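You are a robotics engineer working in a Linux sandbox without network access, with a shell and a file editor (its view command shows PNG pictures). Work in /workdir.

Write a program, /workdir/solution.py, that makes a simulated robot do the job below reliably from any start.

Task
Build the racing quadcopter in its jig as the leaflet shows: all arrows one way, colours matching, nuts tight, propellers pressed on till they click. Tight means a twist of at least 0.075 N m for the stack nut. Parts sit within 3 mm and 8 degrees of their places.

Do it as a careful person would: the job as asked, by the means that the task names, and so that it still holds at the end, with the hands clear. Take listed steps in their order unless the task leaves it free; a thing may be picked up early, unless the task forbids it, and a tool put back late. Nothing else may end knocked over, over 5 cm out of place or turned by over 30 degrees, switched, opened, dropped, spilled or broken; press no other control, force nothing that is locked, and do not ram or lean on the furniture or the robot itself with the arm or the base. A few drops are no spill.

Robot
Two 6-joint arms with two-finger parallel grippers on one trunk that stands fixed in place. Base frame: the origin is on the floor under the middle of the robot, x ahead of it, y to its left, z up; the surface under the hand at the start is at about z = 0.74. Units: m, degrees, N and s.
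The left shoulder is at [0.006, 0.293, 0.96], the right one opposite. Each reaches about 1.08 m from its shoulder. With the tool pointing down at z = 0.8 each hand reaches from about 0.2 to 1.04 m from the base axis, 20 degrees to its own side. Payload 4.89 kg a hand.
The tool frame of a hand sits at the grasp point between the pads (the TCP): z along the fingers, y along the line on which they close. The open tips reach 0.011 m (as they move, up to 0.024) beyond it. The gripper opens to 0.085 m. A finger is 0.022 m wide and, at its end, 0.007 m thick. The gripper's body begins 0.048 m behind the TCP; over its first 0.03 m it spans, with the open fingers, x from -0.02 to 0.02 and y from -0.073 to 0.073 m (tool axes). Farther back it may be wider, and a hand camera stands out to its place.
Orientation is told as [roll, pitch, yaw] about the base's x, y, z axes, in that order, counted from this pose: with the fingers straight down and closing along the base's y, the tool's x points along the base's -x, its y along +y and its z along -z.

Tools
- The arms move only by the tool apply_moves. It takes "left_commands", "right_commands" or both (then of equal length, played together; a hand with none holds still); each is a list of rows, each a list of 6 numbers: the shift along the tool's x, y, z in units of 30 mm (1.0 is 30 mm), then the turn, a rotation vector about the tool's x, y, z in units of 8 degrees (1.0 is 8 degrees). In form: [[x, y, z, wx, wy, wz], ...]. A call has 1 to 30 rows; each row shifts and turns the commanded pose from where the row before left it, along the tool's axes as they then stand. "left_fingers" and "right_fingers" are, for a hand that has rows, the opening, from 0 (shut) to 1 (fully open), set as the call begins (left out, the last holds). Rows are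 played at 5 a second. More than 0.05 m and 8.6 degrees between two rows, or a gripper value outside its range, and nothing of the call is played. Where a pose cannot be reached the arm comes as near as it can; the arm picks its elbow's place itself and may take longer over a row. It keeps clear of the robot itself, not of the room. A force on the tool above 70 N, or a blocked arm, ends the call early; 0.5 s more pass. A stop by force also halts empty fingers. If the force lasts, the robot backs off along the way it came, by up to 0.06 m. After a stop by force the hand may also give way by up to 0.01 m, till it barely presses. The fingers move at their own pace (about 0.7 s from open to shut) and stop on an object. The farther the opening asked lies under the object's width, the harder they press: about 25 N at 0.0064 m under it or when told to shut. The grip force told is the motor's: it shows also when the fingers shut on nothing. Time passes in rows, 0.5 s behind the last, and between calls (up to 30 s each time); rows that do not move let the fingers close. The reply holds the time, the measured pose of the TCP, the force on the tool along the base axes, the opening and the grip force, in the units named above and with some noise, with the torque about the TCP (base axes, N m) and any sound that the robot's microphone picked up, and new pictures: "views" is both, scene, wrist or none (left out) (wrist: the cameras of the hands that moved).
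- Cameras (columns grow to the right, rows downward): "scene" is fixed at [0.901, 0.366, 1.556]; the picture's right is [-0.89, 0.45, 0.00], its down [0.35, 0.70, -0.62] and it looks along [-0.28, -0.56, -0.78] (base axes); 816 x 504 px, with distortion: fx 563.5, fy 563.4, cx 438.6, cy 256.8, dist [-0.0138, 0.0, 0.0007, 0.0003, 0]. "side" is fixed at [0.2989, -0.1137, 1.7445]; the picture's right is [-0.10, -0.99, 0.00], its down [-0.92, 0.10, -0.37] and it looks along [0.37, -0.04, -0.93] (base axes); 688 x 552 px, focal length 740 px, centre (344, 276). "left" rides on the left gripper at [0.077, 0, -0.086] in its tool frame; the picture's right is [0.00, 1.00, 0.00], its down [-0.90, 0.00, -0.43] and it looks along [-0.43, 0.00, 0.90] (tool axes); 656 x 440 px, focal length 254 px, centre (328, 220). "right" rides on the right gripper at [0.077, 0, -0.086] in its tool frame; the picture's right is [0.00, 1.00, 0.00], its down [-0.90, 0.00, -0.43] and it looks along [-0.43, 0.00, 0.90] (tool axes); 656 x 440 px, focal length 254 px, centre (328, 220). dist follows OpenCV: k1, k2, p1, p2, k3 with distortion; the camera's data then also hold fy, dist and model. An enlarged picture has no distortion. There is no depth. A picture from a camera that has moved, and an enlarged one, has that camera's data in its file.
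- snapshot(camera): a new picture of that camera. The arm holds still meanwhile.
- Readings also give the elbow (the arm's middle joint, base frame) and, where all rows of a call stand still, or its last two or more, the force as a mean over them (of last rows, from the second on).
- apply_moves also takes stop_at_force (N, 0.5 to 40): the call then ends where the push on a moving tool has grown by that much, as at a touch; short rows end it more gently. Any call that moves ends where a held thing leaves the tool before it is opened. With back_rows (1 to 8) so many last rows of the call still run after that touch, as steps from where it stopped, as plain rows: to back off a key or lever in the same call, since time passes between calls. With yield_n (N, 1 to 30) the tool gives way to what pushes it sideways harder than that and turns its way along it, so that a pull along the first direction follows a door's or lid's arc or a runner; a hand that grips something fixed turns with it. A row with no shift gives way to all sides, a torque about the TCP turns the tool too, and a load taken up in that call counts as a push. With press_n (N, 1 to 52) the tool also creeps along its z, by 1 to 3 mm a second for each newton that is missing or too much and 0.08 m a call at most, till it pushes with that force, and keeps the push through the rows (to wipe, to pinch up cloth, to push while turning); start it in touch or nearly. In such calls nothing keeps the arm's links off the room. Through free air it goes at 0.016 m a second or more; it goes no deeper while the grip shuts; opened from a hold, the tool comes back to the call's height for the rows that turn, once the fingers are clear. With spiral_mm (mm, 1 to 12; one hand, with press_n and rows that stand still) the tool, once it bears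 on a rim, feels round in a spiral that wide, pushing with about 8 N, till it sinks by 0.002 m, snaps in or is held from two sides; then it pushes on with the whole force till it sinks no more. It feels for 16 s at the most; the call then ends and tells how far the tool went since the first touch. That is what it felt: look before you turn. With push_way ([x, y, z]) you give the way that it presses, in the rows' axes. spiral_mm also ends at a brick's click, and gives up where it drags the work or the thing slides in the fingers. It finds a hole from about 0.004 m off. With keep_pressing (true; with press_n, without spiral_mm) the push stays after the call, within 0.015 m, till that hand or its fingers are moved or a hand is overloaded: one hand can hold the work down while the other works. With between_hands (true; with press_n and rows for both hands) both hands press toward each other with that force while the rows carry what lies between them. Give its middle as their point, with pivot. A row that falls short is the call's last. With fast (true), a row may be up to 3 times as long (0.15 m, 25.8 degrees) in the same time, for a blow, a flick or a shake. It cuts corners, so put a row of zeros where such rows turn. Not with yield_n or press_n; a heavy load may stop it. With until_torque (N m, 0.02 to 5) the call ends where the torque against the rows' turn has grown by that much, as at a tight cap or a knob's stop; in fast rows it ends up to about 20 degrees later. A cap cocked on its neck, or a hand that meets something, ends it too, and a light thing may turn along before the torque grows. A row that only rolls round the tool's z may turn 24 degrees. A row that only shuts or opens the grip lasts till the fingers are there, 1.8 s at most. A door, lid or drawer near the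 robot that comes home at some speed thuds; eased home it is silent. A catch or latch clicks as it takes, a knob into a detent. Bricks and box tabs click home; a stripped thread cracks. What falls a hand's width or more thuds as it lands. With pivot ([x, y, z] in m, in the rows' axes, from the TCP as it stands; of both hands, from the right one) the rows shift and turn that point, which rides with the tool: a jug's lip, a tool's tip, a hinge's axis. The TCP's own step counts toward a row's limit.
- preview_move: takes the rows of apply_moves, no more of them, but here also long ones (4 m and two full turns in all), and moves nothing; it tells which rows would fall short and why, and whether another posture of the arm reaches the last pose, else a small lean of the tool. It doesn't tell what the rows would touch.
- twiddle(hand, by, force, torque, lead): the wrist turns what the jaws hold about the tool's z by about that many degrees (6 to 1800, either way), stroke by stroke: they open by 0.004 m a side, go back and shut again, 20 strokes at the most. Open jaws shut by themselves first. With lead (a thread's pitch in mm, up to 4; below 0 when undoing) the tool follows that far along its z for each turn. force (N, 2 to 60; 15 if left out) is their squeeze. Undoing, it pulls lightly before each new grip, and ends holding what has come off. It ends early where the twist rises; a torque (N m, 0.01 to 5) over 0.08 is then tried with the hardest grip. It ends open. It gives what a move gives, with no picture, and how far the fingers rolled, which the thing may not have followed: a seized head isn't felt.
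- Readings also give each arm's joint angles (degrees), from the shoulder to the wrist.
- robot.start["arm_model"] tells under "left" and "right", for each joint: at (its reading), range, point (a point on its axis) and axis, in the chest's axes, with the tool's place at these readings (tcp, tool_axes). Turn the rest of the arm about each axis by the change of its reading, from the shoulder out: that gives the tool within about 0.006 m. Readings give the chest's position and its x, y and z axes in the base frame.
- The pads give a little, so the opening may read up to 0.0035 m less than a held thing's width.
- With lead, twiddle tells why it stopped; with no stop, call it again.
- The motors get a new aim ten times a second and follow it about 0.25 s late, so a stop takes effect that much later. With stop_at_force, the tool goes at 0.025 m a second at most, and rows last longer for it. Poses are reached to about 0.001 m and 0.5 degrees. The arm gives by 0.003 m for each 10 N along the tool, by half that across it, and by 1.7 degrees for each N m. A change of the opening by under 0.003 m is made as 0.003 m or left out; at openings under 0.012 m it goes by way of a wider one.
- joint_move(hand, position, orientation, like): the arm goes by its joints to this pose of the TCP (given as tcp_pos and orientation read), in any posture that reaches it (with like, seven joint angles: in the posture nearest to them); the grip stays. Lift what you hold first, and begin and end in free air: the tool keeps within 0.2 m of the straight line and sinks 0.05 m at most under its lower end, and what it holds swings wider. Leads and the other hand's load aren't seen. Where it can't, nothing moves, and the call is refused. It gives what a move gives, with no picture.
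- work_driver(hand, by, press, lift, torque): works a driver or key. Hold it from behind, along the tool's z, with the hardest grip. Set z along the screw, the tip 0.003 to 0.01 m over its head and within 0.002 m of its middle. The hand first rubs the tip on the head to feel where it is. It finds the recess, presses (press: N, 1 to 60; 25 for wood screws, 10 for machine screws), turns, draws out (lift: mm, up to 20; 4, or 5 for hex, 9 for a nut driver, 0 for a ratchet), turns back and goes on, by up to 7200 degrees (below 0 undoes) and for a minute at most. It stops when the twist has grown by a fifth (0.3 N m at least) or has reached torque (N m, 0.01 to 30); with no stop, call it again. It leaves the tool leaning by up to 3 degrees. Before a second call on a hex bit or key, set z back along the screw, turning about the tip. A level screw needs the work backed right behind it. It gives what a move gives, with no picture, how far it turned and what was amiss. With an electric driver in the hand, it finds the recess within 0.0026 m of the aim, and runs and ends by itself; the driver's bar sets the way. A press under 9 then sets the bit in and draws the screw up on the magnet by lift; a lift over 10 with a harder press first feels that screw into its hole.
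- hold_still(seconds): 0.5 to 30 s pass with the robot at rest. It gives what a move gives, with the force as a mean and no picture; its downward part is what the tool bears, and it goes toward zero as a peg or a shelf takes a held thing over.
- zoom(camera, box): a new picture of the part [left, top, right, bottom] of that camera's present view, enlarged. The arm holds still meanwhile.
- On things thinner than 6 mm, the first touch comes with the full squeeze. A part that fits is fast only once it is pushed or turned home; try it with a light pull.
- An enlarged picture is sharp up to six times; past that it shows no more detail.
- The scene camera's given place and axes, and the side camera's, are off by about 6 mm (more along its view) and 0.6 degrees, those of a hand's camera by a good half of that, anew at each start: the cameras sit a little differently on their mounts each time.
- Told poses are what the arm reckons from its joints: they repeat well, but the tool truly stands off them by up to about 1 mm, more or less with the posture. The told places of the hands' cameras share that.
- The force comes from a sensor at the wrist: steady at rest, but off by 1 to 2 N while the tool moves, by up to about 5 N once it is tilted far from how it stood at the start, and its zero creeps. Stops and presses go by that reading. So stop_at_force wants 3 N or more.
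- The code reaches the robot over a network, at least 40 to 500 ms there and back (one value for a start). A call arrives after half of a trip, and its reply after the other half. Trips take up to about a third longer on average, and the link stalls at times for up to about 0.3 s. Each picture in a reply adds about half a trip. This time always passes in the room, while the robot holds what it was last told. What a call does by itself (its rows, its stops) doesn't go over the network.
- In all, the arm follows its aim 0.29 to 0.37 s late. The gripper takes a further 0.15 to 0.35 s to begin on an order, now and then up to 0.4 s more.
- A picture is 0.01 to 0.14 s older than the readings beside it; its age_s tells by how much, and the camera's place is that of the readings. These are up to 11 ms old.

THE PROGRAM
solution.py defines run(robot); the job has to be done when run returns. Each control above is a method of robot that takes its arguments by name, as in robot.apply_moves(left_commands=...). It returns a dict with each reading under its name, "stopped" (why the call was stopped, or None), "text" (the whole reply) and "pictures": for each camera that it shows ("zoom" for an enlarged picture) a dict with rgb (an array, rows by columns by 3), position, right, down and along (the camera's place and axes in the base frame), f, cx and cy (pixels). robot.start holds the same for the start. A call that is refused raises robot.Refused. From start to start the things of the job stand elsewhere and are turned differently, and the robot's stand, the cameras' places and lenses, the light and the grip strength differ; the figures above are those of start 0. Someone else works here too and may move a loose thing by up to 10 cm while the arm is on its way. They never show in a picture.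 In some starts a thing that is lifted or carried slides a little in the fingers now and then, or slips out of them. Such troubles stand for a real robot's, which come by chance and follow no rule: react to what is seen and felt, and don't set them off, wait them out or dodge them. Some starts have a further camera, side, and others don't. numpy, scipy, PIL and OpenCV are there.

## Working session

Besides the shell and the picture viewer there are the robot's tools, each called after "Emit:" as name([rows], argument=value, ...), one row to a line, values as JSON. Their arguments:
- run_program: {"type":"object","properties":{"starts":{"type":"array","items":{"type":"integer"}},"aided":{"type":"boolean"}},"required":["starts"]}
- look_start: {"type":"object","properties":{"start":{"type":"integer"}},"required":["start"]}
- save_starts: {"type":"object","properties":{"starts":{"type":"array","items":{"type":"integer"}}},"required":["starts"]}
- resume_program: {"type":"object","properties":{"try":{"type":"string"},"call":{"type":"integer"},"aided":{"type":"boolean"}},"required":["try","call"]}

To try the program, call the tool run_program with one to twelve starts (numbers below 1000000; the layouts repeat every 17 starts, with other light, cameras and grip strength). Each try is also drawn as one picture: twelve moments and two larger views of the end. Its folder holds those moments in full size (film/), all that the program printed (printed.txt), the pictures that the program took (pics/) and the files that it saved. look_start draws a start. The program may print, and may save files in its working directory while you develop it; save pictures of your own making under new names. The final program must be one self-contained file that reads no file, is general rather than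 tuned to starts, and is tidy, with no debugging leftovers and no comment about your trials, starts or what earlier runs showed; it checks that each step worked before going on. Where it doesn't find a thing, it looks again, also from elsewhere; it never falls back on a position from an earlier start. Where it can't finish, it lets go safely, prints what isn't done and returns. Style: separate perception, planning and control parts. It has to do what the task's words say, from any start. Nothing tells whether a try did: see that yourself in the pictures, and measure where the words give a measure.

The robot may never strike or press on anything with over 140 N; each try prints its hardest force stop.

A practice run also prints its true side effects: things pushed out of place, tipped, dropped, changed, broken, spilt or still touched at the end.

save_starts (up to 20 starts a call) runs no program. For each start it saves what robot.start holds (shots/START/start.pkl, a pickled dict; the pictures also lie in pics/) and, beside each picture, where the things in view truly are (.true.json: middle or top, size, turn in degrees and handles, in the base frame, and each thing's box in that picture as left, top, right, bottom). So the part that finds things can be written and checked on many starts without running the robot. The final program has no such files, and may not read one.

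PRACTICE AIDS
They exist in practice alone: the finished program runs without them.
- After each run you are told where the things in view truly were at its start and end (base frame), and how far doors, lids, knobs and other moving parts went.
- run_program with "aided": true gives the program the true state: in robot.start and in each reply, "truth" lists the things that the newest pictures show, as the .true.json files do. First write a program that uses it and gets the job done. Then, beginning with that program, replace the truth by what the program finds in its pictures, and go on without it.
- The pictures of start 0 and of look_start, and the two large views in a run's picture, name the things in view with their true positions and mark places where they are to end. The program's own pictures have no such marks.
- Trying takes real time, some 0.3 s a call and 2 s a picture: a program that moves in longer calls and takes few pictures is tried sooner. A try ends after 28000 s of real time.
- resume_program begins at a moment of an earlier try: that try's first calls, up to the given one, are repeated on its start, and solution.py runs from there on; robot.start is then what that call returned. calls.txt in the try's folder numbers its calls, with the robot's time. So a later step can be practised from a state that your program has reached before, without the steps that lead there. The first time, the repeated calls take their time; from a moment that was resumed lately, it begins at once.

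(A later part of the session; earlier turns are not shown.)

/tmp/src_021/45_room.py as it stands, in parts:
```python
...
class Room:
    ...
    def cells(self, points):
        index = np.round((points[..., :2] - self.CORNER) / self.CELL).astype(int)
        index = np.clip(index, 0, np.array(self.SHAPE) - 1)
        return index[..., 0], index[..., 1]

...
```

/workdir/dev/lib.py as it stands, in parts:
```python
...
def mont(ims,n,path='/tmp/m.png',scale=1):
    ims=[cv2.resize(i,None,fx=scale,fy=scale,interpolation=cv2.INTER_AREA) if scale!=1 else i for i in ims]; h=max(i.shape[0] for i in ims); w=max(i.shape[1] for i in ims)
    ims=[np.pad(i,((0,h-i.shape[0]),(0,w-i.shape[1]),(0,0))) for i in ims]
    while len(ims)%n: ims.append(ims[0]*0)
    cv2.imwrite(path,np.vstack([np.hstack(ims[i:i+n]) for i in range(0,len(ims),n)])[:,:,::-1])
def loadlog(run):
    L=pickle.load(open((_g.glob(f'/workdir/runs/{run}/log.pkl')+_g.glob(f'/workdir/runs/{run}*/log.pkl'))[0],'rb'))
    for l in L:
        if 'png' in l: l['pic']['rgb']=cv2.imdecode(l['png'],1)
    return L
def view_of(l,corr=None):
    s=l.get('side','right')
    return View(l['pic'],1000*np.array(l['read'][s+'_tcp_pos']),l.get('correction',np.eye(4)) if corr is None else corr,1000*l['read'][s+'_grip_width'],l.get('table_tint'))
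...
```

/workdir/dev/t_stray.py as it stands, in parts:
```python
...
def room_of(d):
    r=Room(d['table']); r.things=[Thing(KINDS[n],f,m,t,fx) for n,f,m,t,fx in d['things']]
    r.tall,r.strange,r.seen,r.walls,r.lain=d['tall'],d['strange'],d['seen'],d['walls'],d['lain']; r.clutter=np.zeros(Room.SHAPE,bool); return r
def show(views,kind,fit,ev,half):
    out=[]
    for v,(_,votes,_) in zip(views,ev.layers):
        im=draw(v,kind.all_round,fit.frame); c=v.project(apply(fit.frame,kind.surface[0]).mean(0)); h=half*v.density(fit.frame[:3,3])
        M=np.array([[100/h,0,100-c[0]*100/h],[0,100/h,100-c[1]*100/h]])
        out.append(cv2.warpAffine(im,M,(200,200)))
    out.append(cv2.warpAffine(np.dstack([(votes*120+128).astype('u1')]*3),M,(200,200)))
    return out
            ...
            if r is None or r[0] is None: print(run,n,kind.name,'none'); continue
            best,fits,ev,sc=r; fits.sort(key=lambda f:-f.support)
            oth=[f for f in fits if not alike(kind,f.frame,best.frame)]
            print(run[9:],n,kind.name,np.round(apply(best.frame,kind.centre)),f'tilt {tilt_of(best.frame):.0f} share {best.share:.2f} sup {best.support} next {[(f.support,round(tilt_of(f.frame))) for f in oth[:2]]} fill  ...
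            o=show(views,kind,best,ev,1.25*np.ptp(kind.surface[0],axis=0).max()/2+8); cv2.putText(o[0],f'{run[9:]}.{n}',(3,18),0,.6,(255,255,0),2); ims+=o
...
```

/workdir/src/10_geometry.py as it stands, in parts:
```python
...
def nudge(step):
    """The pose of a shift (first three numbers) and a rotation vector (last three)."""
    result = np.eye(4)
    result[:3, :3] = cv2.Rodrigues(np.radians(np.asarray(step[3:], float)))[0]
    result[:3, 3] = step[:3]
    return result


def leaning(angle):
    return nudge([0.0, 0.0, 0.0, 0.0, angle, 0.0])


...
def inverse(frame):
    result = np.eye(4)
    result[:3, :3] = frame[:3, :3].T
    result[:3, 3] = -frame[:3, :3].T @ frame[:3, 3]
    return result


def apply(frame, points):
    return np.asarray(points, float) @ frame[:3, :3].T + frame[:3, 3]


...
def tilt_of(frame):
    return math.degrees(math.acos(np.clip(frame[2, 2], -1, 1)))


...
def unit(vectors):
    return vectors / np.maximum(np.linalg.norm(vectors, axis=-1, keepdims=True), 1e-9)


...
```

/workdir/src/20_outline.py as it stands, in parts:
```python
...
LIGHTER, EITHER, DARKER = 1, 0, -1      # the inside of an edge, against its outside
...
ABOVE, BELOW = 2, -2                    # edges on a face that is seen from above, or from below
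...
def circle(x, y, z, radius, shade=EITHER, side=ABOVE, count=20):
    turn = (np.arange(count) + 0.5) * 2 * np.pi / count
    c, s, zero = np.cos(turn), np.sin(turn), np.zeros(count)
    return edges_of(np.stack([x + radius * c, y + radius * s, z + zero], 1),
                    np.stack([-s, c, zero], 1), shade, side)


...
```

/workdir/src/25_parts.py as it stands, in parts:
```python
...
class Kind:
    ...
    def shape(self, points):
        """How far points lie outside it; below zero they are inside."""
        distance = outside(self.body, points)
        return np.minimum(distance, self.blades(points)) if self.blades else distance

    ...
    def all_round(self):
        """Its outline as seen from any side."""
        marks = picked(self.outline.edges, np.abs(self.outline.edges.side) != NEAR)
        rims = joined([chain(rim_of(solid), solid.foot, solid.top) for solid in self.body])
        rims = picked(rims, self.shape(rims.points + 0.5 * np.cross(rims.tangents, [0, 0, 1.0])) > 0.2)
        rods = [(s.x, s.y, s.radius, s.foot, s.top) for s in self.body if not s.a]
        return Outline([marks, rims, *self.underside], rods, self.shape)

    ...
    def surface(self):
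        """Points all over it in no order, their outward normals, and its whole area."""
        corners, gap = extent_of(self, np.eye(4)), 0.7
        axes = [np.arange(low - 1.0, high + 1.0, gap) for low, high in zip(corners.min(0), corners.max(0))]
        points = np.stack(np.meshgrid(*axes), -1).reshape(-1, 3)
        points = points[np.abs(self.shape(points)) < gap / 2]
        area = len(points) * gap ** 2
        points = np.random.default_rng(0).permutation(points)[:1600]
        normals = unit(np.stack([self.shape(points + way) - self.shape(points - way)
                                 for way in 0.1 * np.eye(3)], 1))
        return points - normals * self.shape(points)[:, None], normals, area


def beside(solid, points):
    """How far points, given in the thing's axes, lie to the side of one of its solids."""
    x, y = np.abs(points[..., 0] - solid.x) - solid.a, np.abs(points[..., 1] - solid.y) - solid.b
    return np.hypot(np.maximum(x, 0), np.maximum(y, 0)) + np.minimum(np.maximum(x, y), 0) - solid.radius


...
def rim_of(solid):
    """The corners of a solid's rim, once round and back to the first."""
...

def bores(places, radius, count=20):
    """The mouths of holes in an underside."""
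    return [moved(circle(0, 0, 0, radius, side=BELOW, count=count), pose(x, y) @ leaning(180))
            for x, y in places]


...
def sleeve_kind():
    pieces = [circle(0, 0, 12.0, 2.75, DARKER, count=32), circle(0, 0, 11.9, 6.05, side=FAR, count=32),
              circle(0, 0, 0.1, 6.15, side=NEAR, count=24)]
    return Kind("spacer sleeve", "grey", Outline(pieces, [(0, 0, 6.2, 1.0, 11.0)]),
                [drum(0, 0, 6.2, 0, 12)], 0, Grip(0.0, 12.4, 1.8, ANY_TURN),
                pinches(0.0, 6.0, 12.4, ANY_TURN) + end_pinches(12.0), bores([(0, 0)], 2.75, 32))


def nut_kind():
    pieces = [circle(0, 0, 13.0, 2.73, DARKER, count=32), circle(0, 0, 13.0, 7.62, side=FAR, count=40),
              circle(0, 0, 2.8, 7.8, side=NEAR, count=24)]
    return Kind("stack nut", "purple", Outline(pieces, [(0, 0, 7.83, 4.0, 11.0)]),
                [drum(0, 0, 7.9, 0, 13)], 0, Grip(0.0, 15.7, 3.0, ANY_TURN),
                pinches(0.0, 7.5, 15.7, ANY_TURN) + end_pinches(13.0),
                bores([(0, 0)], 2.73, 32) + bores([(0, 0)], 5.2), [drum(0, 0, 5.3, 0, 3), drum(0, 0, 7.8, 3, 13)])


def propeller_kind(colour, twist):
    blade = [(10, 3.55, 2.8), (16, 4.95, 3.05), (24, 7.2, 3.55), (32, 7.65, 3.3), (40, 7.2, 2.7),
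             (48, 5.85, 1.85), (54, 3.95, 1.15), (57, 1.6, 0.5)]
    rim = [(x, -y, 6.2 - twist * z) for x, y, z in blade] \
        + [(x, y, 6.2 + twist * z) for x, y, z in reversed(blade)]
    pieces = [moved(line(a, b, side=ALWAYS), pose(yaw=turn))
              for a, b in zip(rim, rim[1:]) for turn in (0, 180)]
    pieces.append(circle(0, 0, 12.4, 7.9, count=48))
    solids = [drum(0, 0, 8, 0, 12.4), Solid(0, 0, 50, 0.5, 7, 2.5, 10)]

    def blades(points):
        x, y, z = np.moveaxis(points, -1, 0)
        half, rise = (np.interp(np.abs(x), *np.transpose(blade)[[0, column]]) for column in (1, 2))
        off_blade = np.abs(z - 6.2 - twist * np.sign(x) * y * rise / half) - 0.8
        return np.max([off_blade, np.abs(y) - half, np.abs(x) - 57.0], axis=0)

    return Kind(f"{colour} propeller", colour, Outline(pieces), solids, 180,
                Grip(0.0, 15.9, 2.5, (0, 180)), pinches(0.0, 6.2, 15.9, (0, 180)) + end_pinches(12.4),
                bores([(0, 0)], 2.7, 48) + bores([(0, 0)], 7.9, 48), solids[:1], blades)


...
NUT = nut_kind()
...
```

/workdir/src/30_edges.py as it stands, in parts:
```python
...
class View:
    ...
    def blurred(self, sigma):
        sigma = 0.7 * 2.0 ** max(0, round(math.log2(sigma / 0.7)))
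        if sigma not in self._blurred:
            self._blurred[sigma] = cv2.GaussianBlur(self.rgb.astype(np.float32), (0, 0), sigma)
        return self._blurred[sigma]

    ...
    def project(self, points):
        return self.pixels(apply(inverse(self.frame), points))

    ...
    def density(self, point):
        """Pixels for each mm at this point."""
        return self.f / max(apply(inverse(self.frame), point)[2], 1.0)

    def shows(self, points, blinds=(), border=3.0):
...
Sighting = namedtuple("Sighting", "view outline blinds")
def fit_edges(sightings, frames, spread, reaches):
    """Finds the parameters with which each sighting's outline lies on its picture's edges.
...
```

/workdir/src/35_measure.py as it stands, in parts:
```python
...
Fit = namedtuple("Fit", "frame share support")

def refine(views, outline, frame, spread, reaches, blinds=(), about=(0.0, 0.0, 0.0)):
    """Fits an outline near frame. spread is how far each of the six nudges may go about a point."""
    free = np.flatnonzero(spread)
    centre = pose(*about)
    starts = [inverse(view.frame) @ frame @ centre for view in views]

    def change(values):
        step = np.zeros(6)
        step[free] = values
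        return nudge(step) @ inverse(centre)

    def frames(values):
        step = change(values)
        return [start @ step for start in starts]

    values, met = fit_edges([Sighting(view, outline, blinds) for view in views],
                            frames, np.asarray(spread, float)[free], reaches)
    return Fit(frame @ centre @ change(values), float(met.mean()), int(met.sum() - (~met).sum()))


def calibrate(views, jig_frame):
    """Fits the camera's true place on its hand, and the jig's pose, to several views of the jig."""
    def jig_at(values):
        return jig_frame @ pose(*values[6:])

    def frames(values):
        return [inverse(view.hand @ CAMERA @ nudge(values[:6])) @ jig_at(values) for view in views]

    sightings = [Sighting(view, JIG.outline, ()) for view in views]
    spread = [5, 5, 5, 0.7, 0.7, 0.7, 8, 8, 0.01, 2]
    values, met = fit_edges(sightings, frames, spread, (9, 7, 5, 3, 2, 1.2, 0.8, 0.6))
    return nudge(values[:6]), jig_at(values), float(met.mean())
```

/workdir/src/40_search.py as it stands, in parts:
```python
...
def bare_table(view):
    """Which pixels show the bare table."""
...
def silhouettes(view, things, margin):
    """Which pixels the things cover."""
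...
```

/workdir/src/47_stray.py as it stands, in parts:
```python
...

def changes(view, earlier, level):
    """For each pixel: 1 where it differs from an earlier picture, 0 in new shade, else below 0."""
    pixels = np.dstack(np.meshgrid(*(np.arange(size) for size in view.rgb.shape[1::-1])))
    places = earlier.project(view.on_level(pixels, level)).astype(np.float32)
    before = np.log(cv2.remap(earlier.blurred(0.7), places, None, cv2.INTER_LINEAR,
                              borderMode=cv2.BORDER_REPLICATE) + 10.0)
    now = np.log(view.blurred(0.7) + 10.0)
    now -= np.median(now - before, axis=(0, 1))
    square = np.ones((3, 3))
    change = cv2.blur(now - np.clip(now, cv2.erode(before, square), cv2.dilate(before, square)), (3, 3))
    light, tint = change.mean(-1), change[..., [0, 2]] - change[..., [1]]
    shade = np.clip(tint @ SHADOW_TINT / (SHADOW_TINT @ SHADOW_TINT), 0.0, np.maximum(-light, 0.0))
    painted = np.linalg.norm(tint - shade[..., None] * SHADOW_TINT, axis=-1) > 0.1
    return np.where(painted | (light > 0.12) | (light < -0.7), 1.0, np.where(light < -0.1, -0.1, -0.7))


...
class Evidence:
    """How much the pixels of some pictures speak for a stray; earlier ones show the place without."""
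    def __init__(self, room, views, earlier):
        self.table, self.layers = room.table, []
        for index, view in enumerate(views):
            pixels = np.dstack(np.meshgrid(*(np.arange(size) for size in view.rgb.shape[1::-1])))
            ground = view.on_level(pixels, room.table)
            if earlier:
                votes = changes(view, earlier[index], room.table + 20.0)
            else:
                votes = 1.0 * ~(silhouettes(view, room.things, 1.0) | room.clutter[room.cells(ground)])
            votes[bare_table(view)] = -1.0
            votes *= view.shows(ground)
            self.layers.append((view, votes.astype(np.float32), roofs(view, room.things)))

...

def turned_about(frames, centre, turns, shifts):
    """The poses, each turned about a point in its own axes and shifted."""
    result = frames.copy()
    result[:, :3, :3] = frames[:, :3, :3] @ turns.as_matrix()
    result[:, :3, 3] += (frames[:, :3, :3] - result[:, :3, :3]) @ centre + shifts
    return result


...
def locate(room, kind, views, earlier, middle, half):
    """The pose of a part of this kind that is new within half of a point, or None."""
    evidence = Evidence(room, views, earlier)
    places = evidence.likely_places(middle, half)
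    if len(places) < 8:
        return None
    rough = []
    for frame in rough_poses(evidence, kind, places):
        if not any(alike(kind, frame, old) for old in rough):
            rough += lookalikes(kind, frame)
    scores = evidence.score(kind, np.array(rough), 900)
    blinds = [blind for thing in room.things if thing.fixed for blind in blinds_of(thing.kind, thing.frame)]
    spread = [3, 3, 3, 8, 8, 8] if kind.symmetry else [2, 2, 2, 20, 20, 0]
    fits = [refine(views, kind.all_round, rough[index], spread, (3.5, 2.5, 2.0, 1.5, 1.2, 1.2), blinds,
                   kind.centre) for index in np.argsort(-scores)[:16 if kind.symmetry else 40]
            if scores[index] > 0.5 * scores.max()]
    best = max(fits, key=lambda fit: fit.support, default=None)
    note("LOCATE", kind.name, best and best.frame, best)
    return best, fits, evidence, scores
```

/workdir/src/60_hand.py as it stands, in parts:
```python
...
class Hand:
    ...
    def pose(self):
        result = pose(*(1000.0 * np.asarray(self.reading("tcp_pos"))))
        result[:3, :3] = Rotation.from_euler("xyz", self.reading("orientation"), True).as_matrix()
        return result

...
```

View /tmp/m2.png

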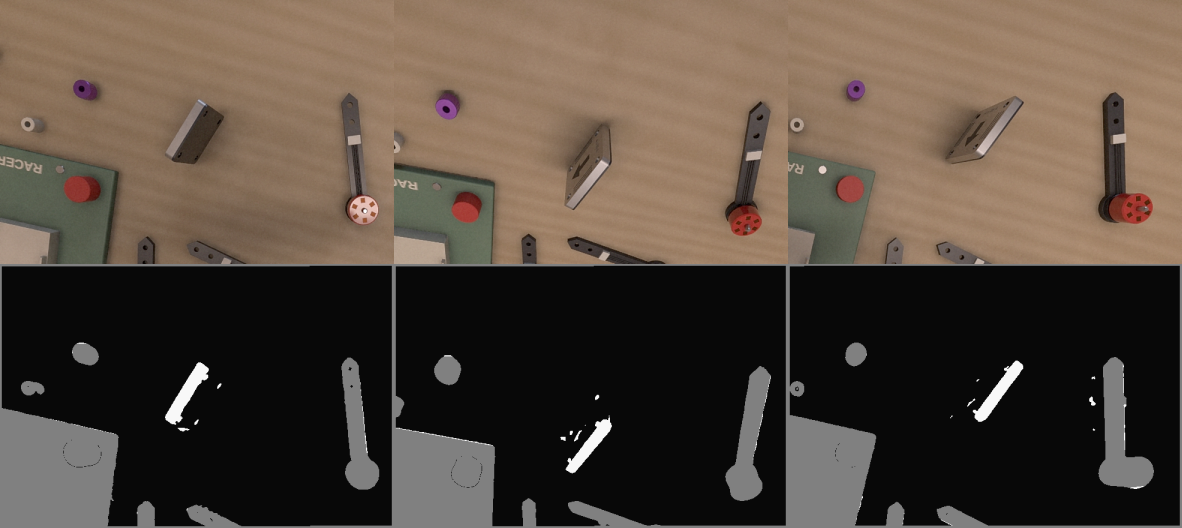

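```bash
cd /workdir; python3 - <<'E'
p='src/47_stray.py'; s=open(p).read()
s=s.replace('''            if earlier:
                votes = changes(view, earlier[index], room.table + 20.0)
            else:
                votes = 1.0 * ~(silhouettes(view, room.things, 1.0) | room.clutter[room.cells(ground)])
            votes[bare_table(view)] = -1.0
            votes *= view.shows(ground)
''','''            votes = off_table(view)
            if earlier:
                changed = changes(view, earlier[index], room.table + 20.0)
                votes = np.where(votes < 1.0, np.minimum(votes, changed), changed)
            else:
                known = silhouettes(view, room.things, 1.0) | room.clutter[room.cells(ground)]
                votes[known] = np.minimum(votes[known], 0.0)
            votes *= view.shows(ground)
''')
s=s.replace('''def changes(view''','''def off_table(view):
    """For each pixel: -1 on the lit table, 1 on other things, and between in what may be shade."""
    bare = bare_table(view)
    light = np.log(view.blurred(1.4).mean(-1) + 6.0)
    usual = light
    for margin in (9.0, 0.1, 0.1):
        weight = (bare & (light > usual - margin)) + 1e-4
        usual = cv2.blur(light * weight, (121, 121)) / cv2.blur(weight, (121, 121))
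    return np.where(bare, np.interp(light - usual, (-0.7, -0.3, -0.12), (0.7, 0.0, -1.0)), 1.0)


def changes(view''')
s=s.replace('''

def turned_about''','''
    def fill(self, kind, frame):
        """How far the pixels bear out the exact silhouette of a part's body; about one at best."""
        total = 0.0
        for view, votes, roof in self.layers:
            mask = np.zeros(votes.shape, np.uint8)
            for solid in kind.body:
                corners = apply(frame, [(*corner, z) for corner in rim_of(solid) for z in solid[-2:]])
                cv2.fillConvexPoly(mask, cv2.convexHull(np.int32(8 * view.project(corners))), 1, shift=3)
            centre = apply(frame, kind.centre)
            total += votes[(mask > 0) & (roof < centre[2] + 4.0)].sum() / view.density(centre) ** 2
        return 4.0 * total / len(self.layers) / kind.surface[2]


def turned_about''')
s=s.replace('''    best = max(fits, key=lambda fit: fit.support, default=None)
''','''    merit = lambda fit: fit.support / len(kind.all_round.edges.points) / len(views) + 2.0 * evidence.fill(kind, fit.frame)
    best = max(fits, key=merit, default=None)
''').replace("return best, fits, evidence, scores","return best, fits, evidence, scores, merit")
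open(p,'w').write(s)
p='dev/t_stray.py'; s=open(p).read()
s=s.replace("best,fits,ev,sc=r; fits.sort(key=lambda f:-f.support)","best,fits,ev,sc,mer=r; fits.sort(key=lambda f:-mer(f))")
s=s.replace("next {[(f.support,round(tilt_of(f.frame))) for f in oth[:2]]}","mer {mer(best):.2f} ras {ev.fill(kind,best.frame):.2f} next {[(round(float(mer(f)),2),round(tilt_of(f.frame))) for f in oth[:2]]}")
open(p,'w').write(s)
E
python3 dev/t_stray.py 022_start14,022_start15
```

```text
14 0 stack nut [ 483. -172.  748.] tilt 151 share 0.82 sup 246 mer 2.37 ras 0.98 next [(2.35, 159), (2.35, 171)] fill 1.06 best 1.22 4.3s
14 1 spacer sleeve [ 595. -443.  747.] tilt 89 share 0.98 sup 190 mer 2.10 ras 0.81 next [(2.1, 88), (2.1, 88)] fill 0.78 best 0.86 3.8s
14 2 speed controller [556.  24. 768.] tilt 90 share 0.71 sup 292 mer 1.30 ras 0.56 next [(1.28, 90), (1.28, 90)] fill 0.48 best 0.49 2.7s
14 3 top plate [555.   3. 748.] tilt 179 share 0.88 sup 914 mer 3.17 ras 1.35 next [(3.17, 179), (3.17, 179)] fill 1.48 best 1.49 3.9s
14 4 flight controller [ 712. -391.  751.] tilt 179 share 0.87 sup 429 mer 3.42 ras 1.57 next [(3.41, 179), (3.4, 179)] fill 1.49 best 1.63 3.2s
14 5 stack nut [699. 187. 748.] tilt 172 share 0.76 sup 204 mer 2.26 ras 0.95 next [(2.24, 133), (2.21, 156)] fill 1.16 best 1.21 4.7s
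14 6 stack nut [692. 187. 748.] tilt 179 share 0.95 sup 348 mer 2.61 ras 1.01 next [(2.49, 166), (2.34, 103)] fill 1.20 best 1.24 4.4s
14 7 blue propeller [ 647. -366.  747.] tilt 180 share 0.87 sup 553 mer 1.25 ras 0.34 next [(1.18, 0), (1.18, 0)] fill 1.40 best 1.40 2.7s
14 8 stack nut [ 521. -350.  748.] tilt 180 share 0.83 sup 262 mer 2.49 ras 1.02 next [(2.45, 164), (2.37, 15)] fill 1.22 best 1.24 3.8s
15 0 stack nut [522. -46. 747.] tilt 89 share 0.89 sup 275 mer 2.43 ras 0.98 next [(2.36, 160), (2.35, 156)] fill 1.00 best 1.22 4.3s
15 1 spacer sleeve [456. -18. 746.] tilt 88 share 0.91 sup 190 mer 2.25 ras 0.88 next [(2.24, 93), (2.19, 76)] fill 0.86 best 0.90 3.6s
```

```bash
cd /workdir; python3 - <<'E'
p='src/25_parts.py'; s=open(p).read()
a=s.index("        area = len(points) * gap ** 2"); b=s.index("def beside")
s=s[:a]+'''        normals = unit(np.stack([self.shape(points + way) - self.shape(points - way)
                                 for way in 0.1 * np.eye(3)], 1))
        points -= normals * self.shape(points)[:, None]
        outer = np.flatnonzero(self.shape(points + 0.5 * normals) > 0.2)
        chosen = np.random.default_rng(0).permutation(outer)[:1600]
        return points[chosen], normals[chosen], len(outer) * gap ** 2


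'''+s[b:]
open(p,'w').write(s)
E
python3 dev/t_stray.py 022_start14,022_start15 0,5,6,8
```

```text
14 0 stack nut [ 482. -172.  749.] tilt 169 share 0.81 sup 244 mer 2.55 ras 1.07 next [(2.55, 154), (2.5, 164)] fill 1.04 best 1.06 3.9s
14 5 stack nut [698. 187. 750.] tilt 156 share 0.79 sup 230 mer 2.49 ras 1.05 next [(2.45, 165), (2.43, 172)] fill 1.04 best 1.06 4.2s
14 6 stack nut [692. 187. 748.] tilt 176 share 0.95 sup 354 mer 2.83 ras 1.11 next [(2.7, 166), (2.51, 156)] fill 1.06 best 1.10 4.2s
14 8 stack nut [ 521. -350.  747.] tilt 176 share 0.85 sup 270 mer 2.75 ras 1.15 next [(2.58, 14), (2.47, 142)] fill 1.08 best 1.08 3.6s
15 0 stack nut [522. -45. 749.] tilt 163 share 0.83 sup 254 mer 2.57 ras 1.07 next [(2.55, 160), (2.54, 92)] fill 1.03 best 1.06 4.7s
```

```bash
cd /workdir; cat > /tmp/a.py <<'E'
__name__='x'; exec(open('/workdir/dev/t_stray.py').read())
ims=[]
for run,n in (('022_start14',0),('022_start14',5),('022_start15',0)):
    L=loadlog(run); c=pickle.load(open(f'/workdir/runs/{run}/cases.pkl','rb'))[n]
    views=[view_of(L[i]) for i in c['pics'][:3]]; room=room_of(c['room']); ev=Evidence(room,views,None)
    r=locate(room,NUT,views,None,c['frame'][:3,3],60); m=apply(r[0].frame,NUT.centre)
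    res=[]
    for yaw in range(0,360,20):
        F=pose(m[0],m[1],room.table+7.8,yaw)@leaning(90)@pose(*-NUT.centre)
        fit=refine(views,NUT.all_round,F,[2,2,2,10,10,0],(3.5,2.5,2,1.5,1.2,1.2),(),NUT.centre); res.append((r[4](fit),fit))
    mer,fit=max(res,key=lambda a:a[0]); print(round(mer,2),fit.share,fit.support,ev.fill(NUT,fit.frame),tilt_of(fit.frame),apply(fit.frame,NUT.centre),[round(l[1][(l[1]>.9)].size/l[0].density(m)**2) for l in ev.layers])
    ims+=show(views,NUT,fit,ev,14)+show(views,NUT,r[0],ev,14)
mont(ims,8)
E
python3 /tmp/a.py
```

```text
2.34 0.8375796178343949 212 0.9872993347057372 91.3987977879053 [ 482.68 -171.9   748.51] [269, 279, 318]
2.38 0.9221789883268483 217 1.0034254383351193 91.98619789648771 [698.36 186.93 749.19] [367, 275, 469]
2.51 0.830945558739255 231 1.0597848632624578 89.95422119616113 [522.06 -45.6  748.41] [301, 277, 305]
```

View /tmp/m.png

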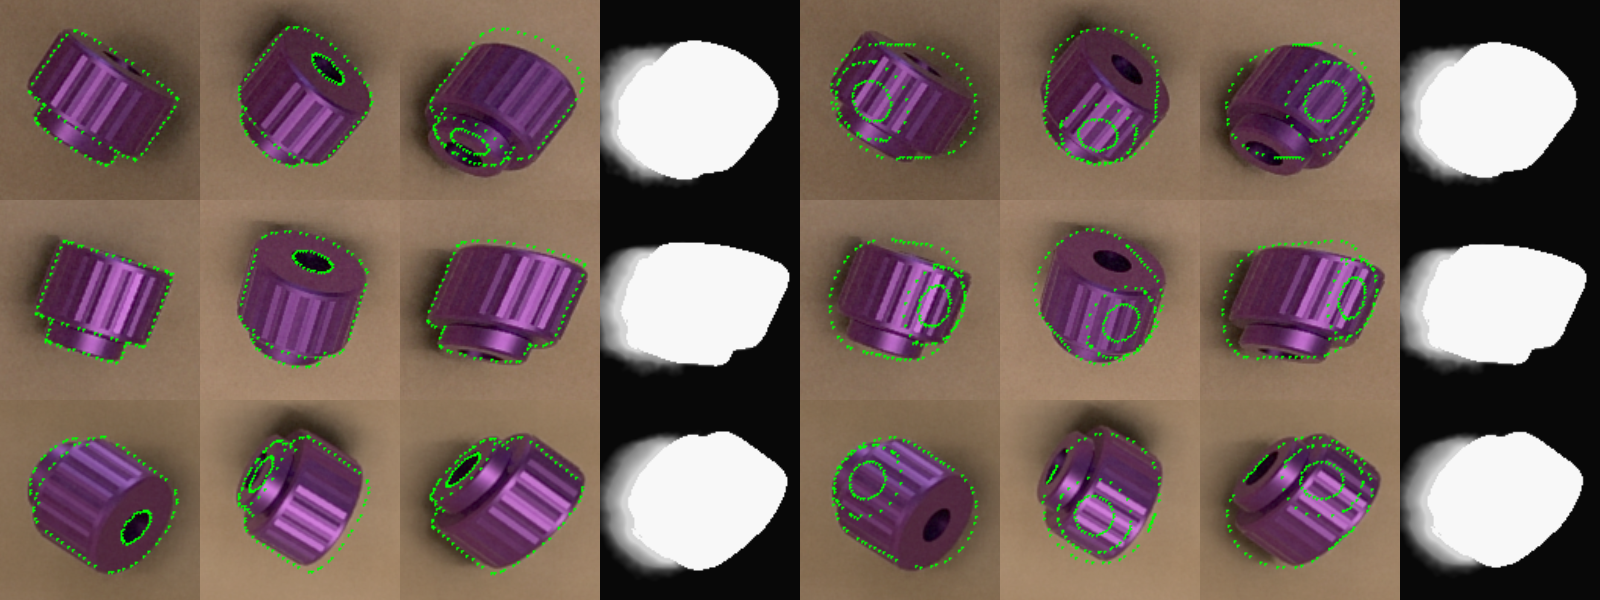

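```bash
cd /workdir; python3 - <<'E'
p='src/35_measure.py'; s=open(p).read()
a=s.index("def refine("); b=s.index("def calibrate")
s=s[:a]+'''def refine(views, outline, frame, spread, reaches, blinds=(), about=(0.0, 0.0, 0.0), slack=0.0):
    """Fits an outline near frame. spread is how far each of the six nudges may go about a point,
    and slack how far the views may disagree."""
    spread = np.concatenate([spread, np.full(2 * len(views), slack)])
    free, centre = np.flatnonzero(spread), pose(*about)
    starts = [inverse(view.frame) @ frame @ centre for view in views]

    def changes(values):
        step = np.zeros(len(spread))
        step[free] = values
        return nudge(step[:6]) @ inverse(centre), step[6:].reshape(-1, 2)

    def frames(values):
        change, shifts = changes(values)
        return [pose(*shift) @ start @ change for start, shift in zip(starts, shifts)]

    values, met = fit_edges([Sighting(view, outline, blinds) for view in views], frames, spread[free],
                            reaches)
    return Fit(frame @ centre @ changes(values)[0], float(met.mean()), int(met.sum() - 1.5 * (~met).sum()))


'''+s[b:]
s=s.replace("def changes(values)","def steps(values)").replace("= changes(values)","= steps(values)").replace("@ changes(values)","@ steps(values)")
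open(p,'w').write(s)
p='src/47_stray.py'; s=open(p).read()
s=s.replace("(-0.7, -0.3, -0.12), (0.7, 0.0, -1.0)","(-0.35, -0.12), (0.0, -1.0)")
s=s.replace('''(3.5, 2.5, 2.0, 1.5, 1.2, 1.2), blinds,
                   kind.centre)''','''(3.5, 2.5, 2.0, 1.4, 1.0, 0.7, 0.6), blinds,
                   kind.centre, 0.7)''')
s=s.replace("+ 2.0 * evidence.fill","+ 1.0 * evidence.fill")
open(p,'w').write(s)
p='src/25_parts.py'; s=open(p).read()
s=s.replace("def bores(places, radius, count=20):","def bores(places, radius, shade=EITHER, count=20):").replace("circle(0, 0, 0, radius, side=BELOW, count=count)","circle(0, 0, 0, radius, shade, BELOW, count)")
s=s.replace("2.7, 48) + bores([(0, 0)], 7.9, 48)","2.7, DARKER, 48) + bores([(0, 0)], 7.9, EITHER, 48)").replace("2.75, 32))","2.75, DARKER, 32))").replace("2.73, 32) +","2.73, DARKER, 32) +")
open(p,'w').write(s)
E
python3 dev/t_stray.py 022_start14,022_start15
```

```text
14 0 stack nut [ 483. -172.  747.] tilt 90 share 0.88 sup 215 mer 1.40 ras 1.03 next [(1.1, 162), (1.08, 140)] fill 0.91 best 1.04 5.1s
14 1 spacer sleeve [ 595. -443.  747.] tilt 91 share 0.96 sup 176 mer 1.23 ras 0.77 next [(1.22, 89), (1.21, 89)] fill 0.80 best 0.84 4.4s
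14 2 speed controller [557.  24. 768.] tilt 90 share 0.92 sup 660 mer 0.71 ras 0.29 next [(0.61, 90), (0.57, 90)] fill 0.22 best 0.24 3.7s
14 3 top plate [555.   3. 749.] tilt 180 share 0.97 sup 1128 mer 1.99 ras 1.42 next [(1.99, 180), (1.99, 180)] fill 1.40 best 1.41 4.5s
14 4 flight controller [ 712. -391.  750.] tilt 180 share 1.00 sup 571 mer 2.07 ras 1.70 next [(2.07, 180), (2.06, 180)] fill 1.51 best 1.53 3.1s
14 5 stack nut [699. 187. 748.] tilt 92 share 0.91 sup 200 mer 1.36 ras 1.02 next [(1.02, 76), (1.01, 72)] fill 0.94 best 1.04 4.8s
14 6 stack nut [693. 187. 748.] tilt 179 share 0.97 sup 361 mer 1.73 ras 1.12 next [(1.19, 15), (1.17, 15)] fill 1.06 best 1.11 5.1s
14 7 blue propeller [ 647. -366.  747.] tilt 180 share 0.99 sup 729 mer 1.09 ras 0.34 next [(0.95, 0), (0.94, 0)] fill 1.41 best 1.41 2.6s
14 8 stack nut [ 521. -350.  748.] tilt 180 share 0.95 sup 343 mer 1.72 ras 1.14 next [(1.18, 3), (1.17, 15)] fill 1.07 best 1.08 4.1s
15 0 stack nut [522. -46. 748.] tilt 89 share 0.93 sup 286 mer 1.56 ras 1.08 next [(1.13, 18), (1.11, 162)] fill 1.01 best 1.04 5.1s
15 1 spacer sleeve [456. -17. 747.] tilt 90 share 0.98 sup 216 mer 1.41 ras 0.85 next [(1.4, 90), (1.38, 90)] fill 0.85 best 0.89 4.5s
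```

```bash
cd /workdir; python3 dev/t_stray.py 022_start1,022_start3 | sed 's/ fill.*best/ best/'
```

```text
1 0 red motor arm [ 840. -246.  756.] tilt 147 share 0.90 sup 392 mer 1.21 ras 0.98 next [(1.17, 171), (1.06, 171)] best 0.89 4.7s
1 1 blue motor arm [ 674. -180.  759.] tilt 166 share 0.67 sup 62 mer 1.03 ras 0.99 next [(1.01, 166), (1.0, 166)] best 0.72 3.9s
1 2 spacer sleeve [ 730. -256.  755.] tilt 174 share 0.95 sup 212 mer 1.55 ras 1.00 next [(1.55, 6), (1.54, 6)] best 0.95 5.3s
1 3 spacer sleeve [ 767. -233.  755.] tilt 3 share 0.94 sup 213 mer 1.50 ras 0.95 next [(1.49, 177), (1.49, 177)] best 0.92 4.8s
022_start1 4 spacer sleeve none
1 5 spacer sleeve [ 793. -233.  755.] tilt 88 share 0.95 sup 202 mer 1.48 ras 0.96 next [(1.47, 92), (1.46, 93)] best 0.97 4.9s
1 6 flight controller [ 713. -179.  815.] tilt 0 share 0.87 sup 552 mer 1.87 ras 1.51 next [(1.82, 180), (1.82, 180)] best 1.41 4.2s
1 7 top plate [ 783. -196.  764.] tilt 164 share 0.87 sup 787 mer 1.44 ras 1.04 next [(1.44, 164), (1.44, 164)] best 1.12 4.8s
1 8 stack nut [ 741. -204.  823.] tilt 4 share 0.91 sup 220 mer 1.59 ras 1.21 next [(1.4, 98), (1.39, 96)] best 1.10 5.9s
1 9 stack nut [ 718. -153.  823.] tilt 4 share 0.83 sup 159 mer 1.52 ras 1.25 next [(1.48, 12), (1.32, 98)] best 1.09 5.5s
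022_start1 10 stack nut none
022_start3 0 spacer sleeve none
022_start3 1 spacer sleeve none
3 2 spacer sleeve [ 599. -145.  755.] tilt 1 share 0.94 sup 218 mer 1.54 ras 0.97 next [(1.12, 75), (1.08, 70)] best 0.84 5.4s
3 3 spacer sleeve [ 661. -167.  777.] tilt 2 share 0.98 sup 246 mer 1.39 ras 0.75 next [(1.38, 178), (1.37, 179)] best 0.72 5.9s
3 4 flight controller [ 666. -163.  787.] tilt 140 share 0.60 sup -5 mer 0.92 ras 0.92 next [(0.9, 140), (0.87, 140)] best 0.91 5.0s
3 5 top plate [ 734. -212.  757.] tilt 180 share 0.98 sup 1108 mer 1.84 ras 1.28 next [(1.84, 180), (1.84, 180)] best 1.31 4.1s
3 6 stack nut [ 745. -209.  759.] tilt 3 share 1.00 sup 285 mer 1.65 ras 1.17 next [(1.22, 95), (1.21, 108)] best 1.10 5.5s
3 7 stack nut [ 618. -111.  777.] tilt 2 share 0.94 sup 235 mer 1.66 ras 1.26 next [(1.37, 15), (1.27, 81)] best 1.04 6.4s
3 8 stack nut [ 610. -323.  748.] tilt 92 share 0.90 sup 212 mer 1.55 ras 1.19 next [(1.37, 138), (1.34, 151)] best 1.05 6.3s
3 9 red propeller [ 722. -246.  775.] tilt 11 share 0.98 sup 553 mer 0.91 ras 0.34 next [(0.68, 169), (0.68, 169)] best 1.30 3.2s
022_start3 10 blue propeller none
3 11 blue propeller [ 720. -103.  760.] tilt 145 share 0.99 sup 708 mer 1.07 ras 0.35 next [(0.93, 35), (0.92, 35)] best 1.28 3.7s
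```

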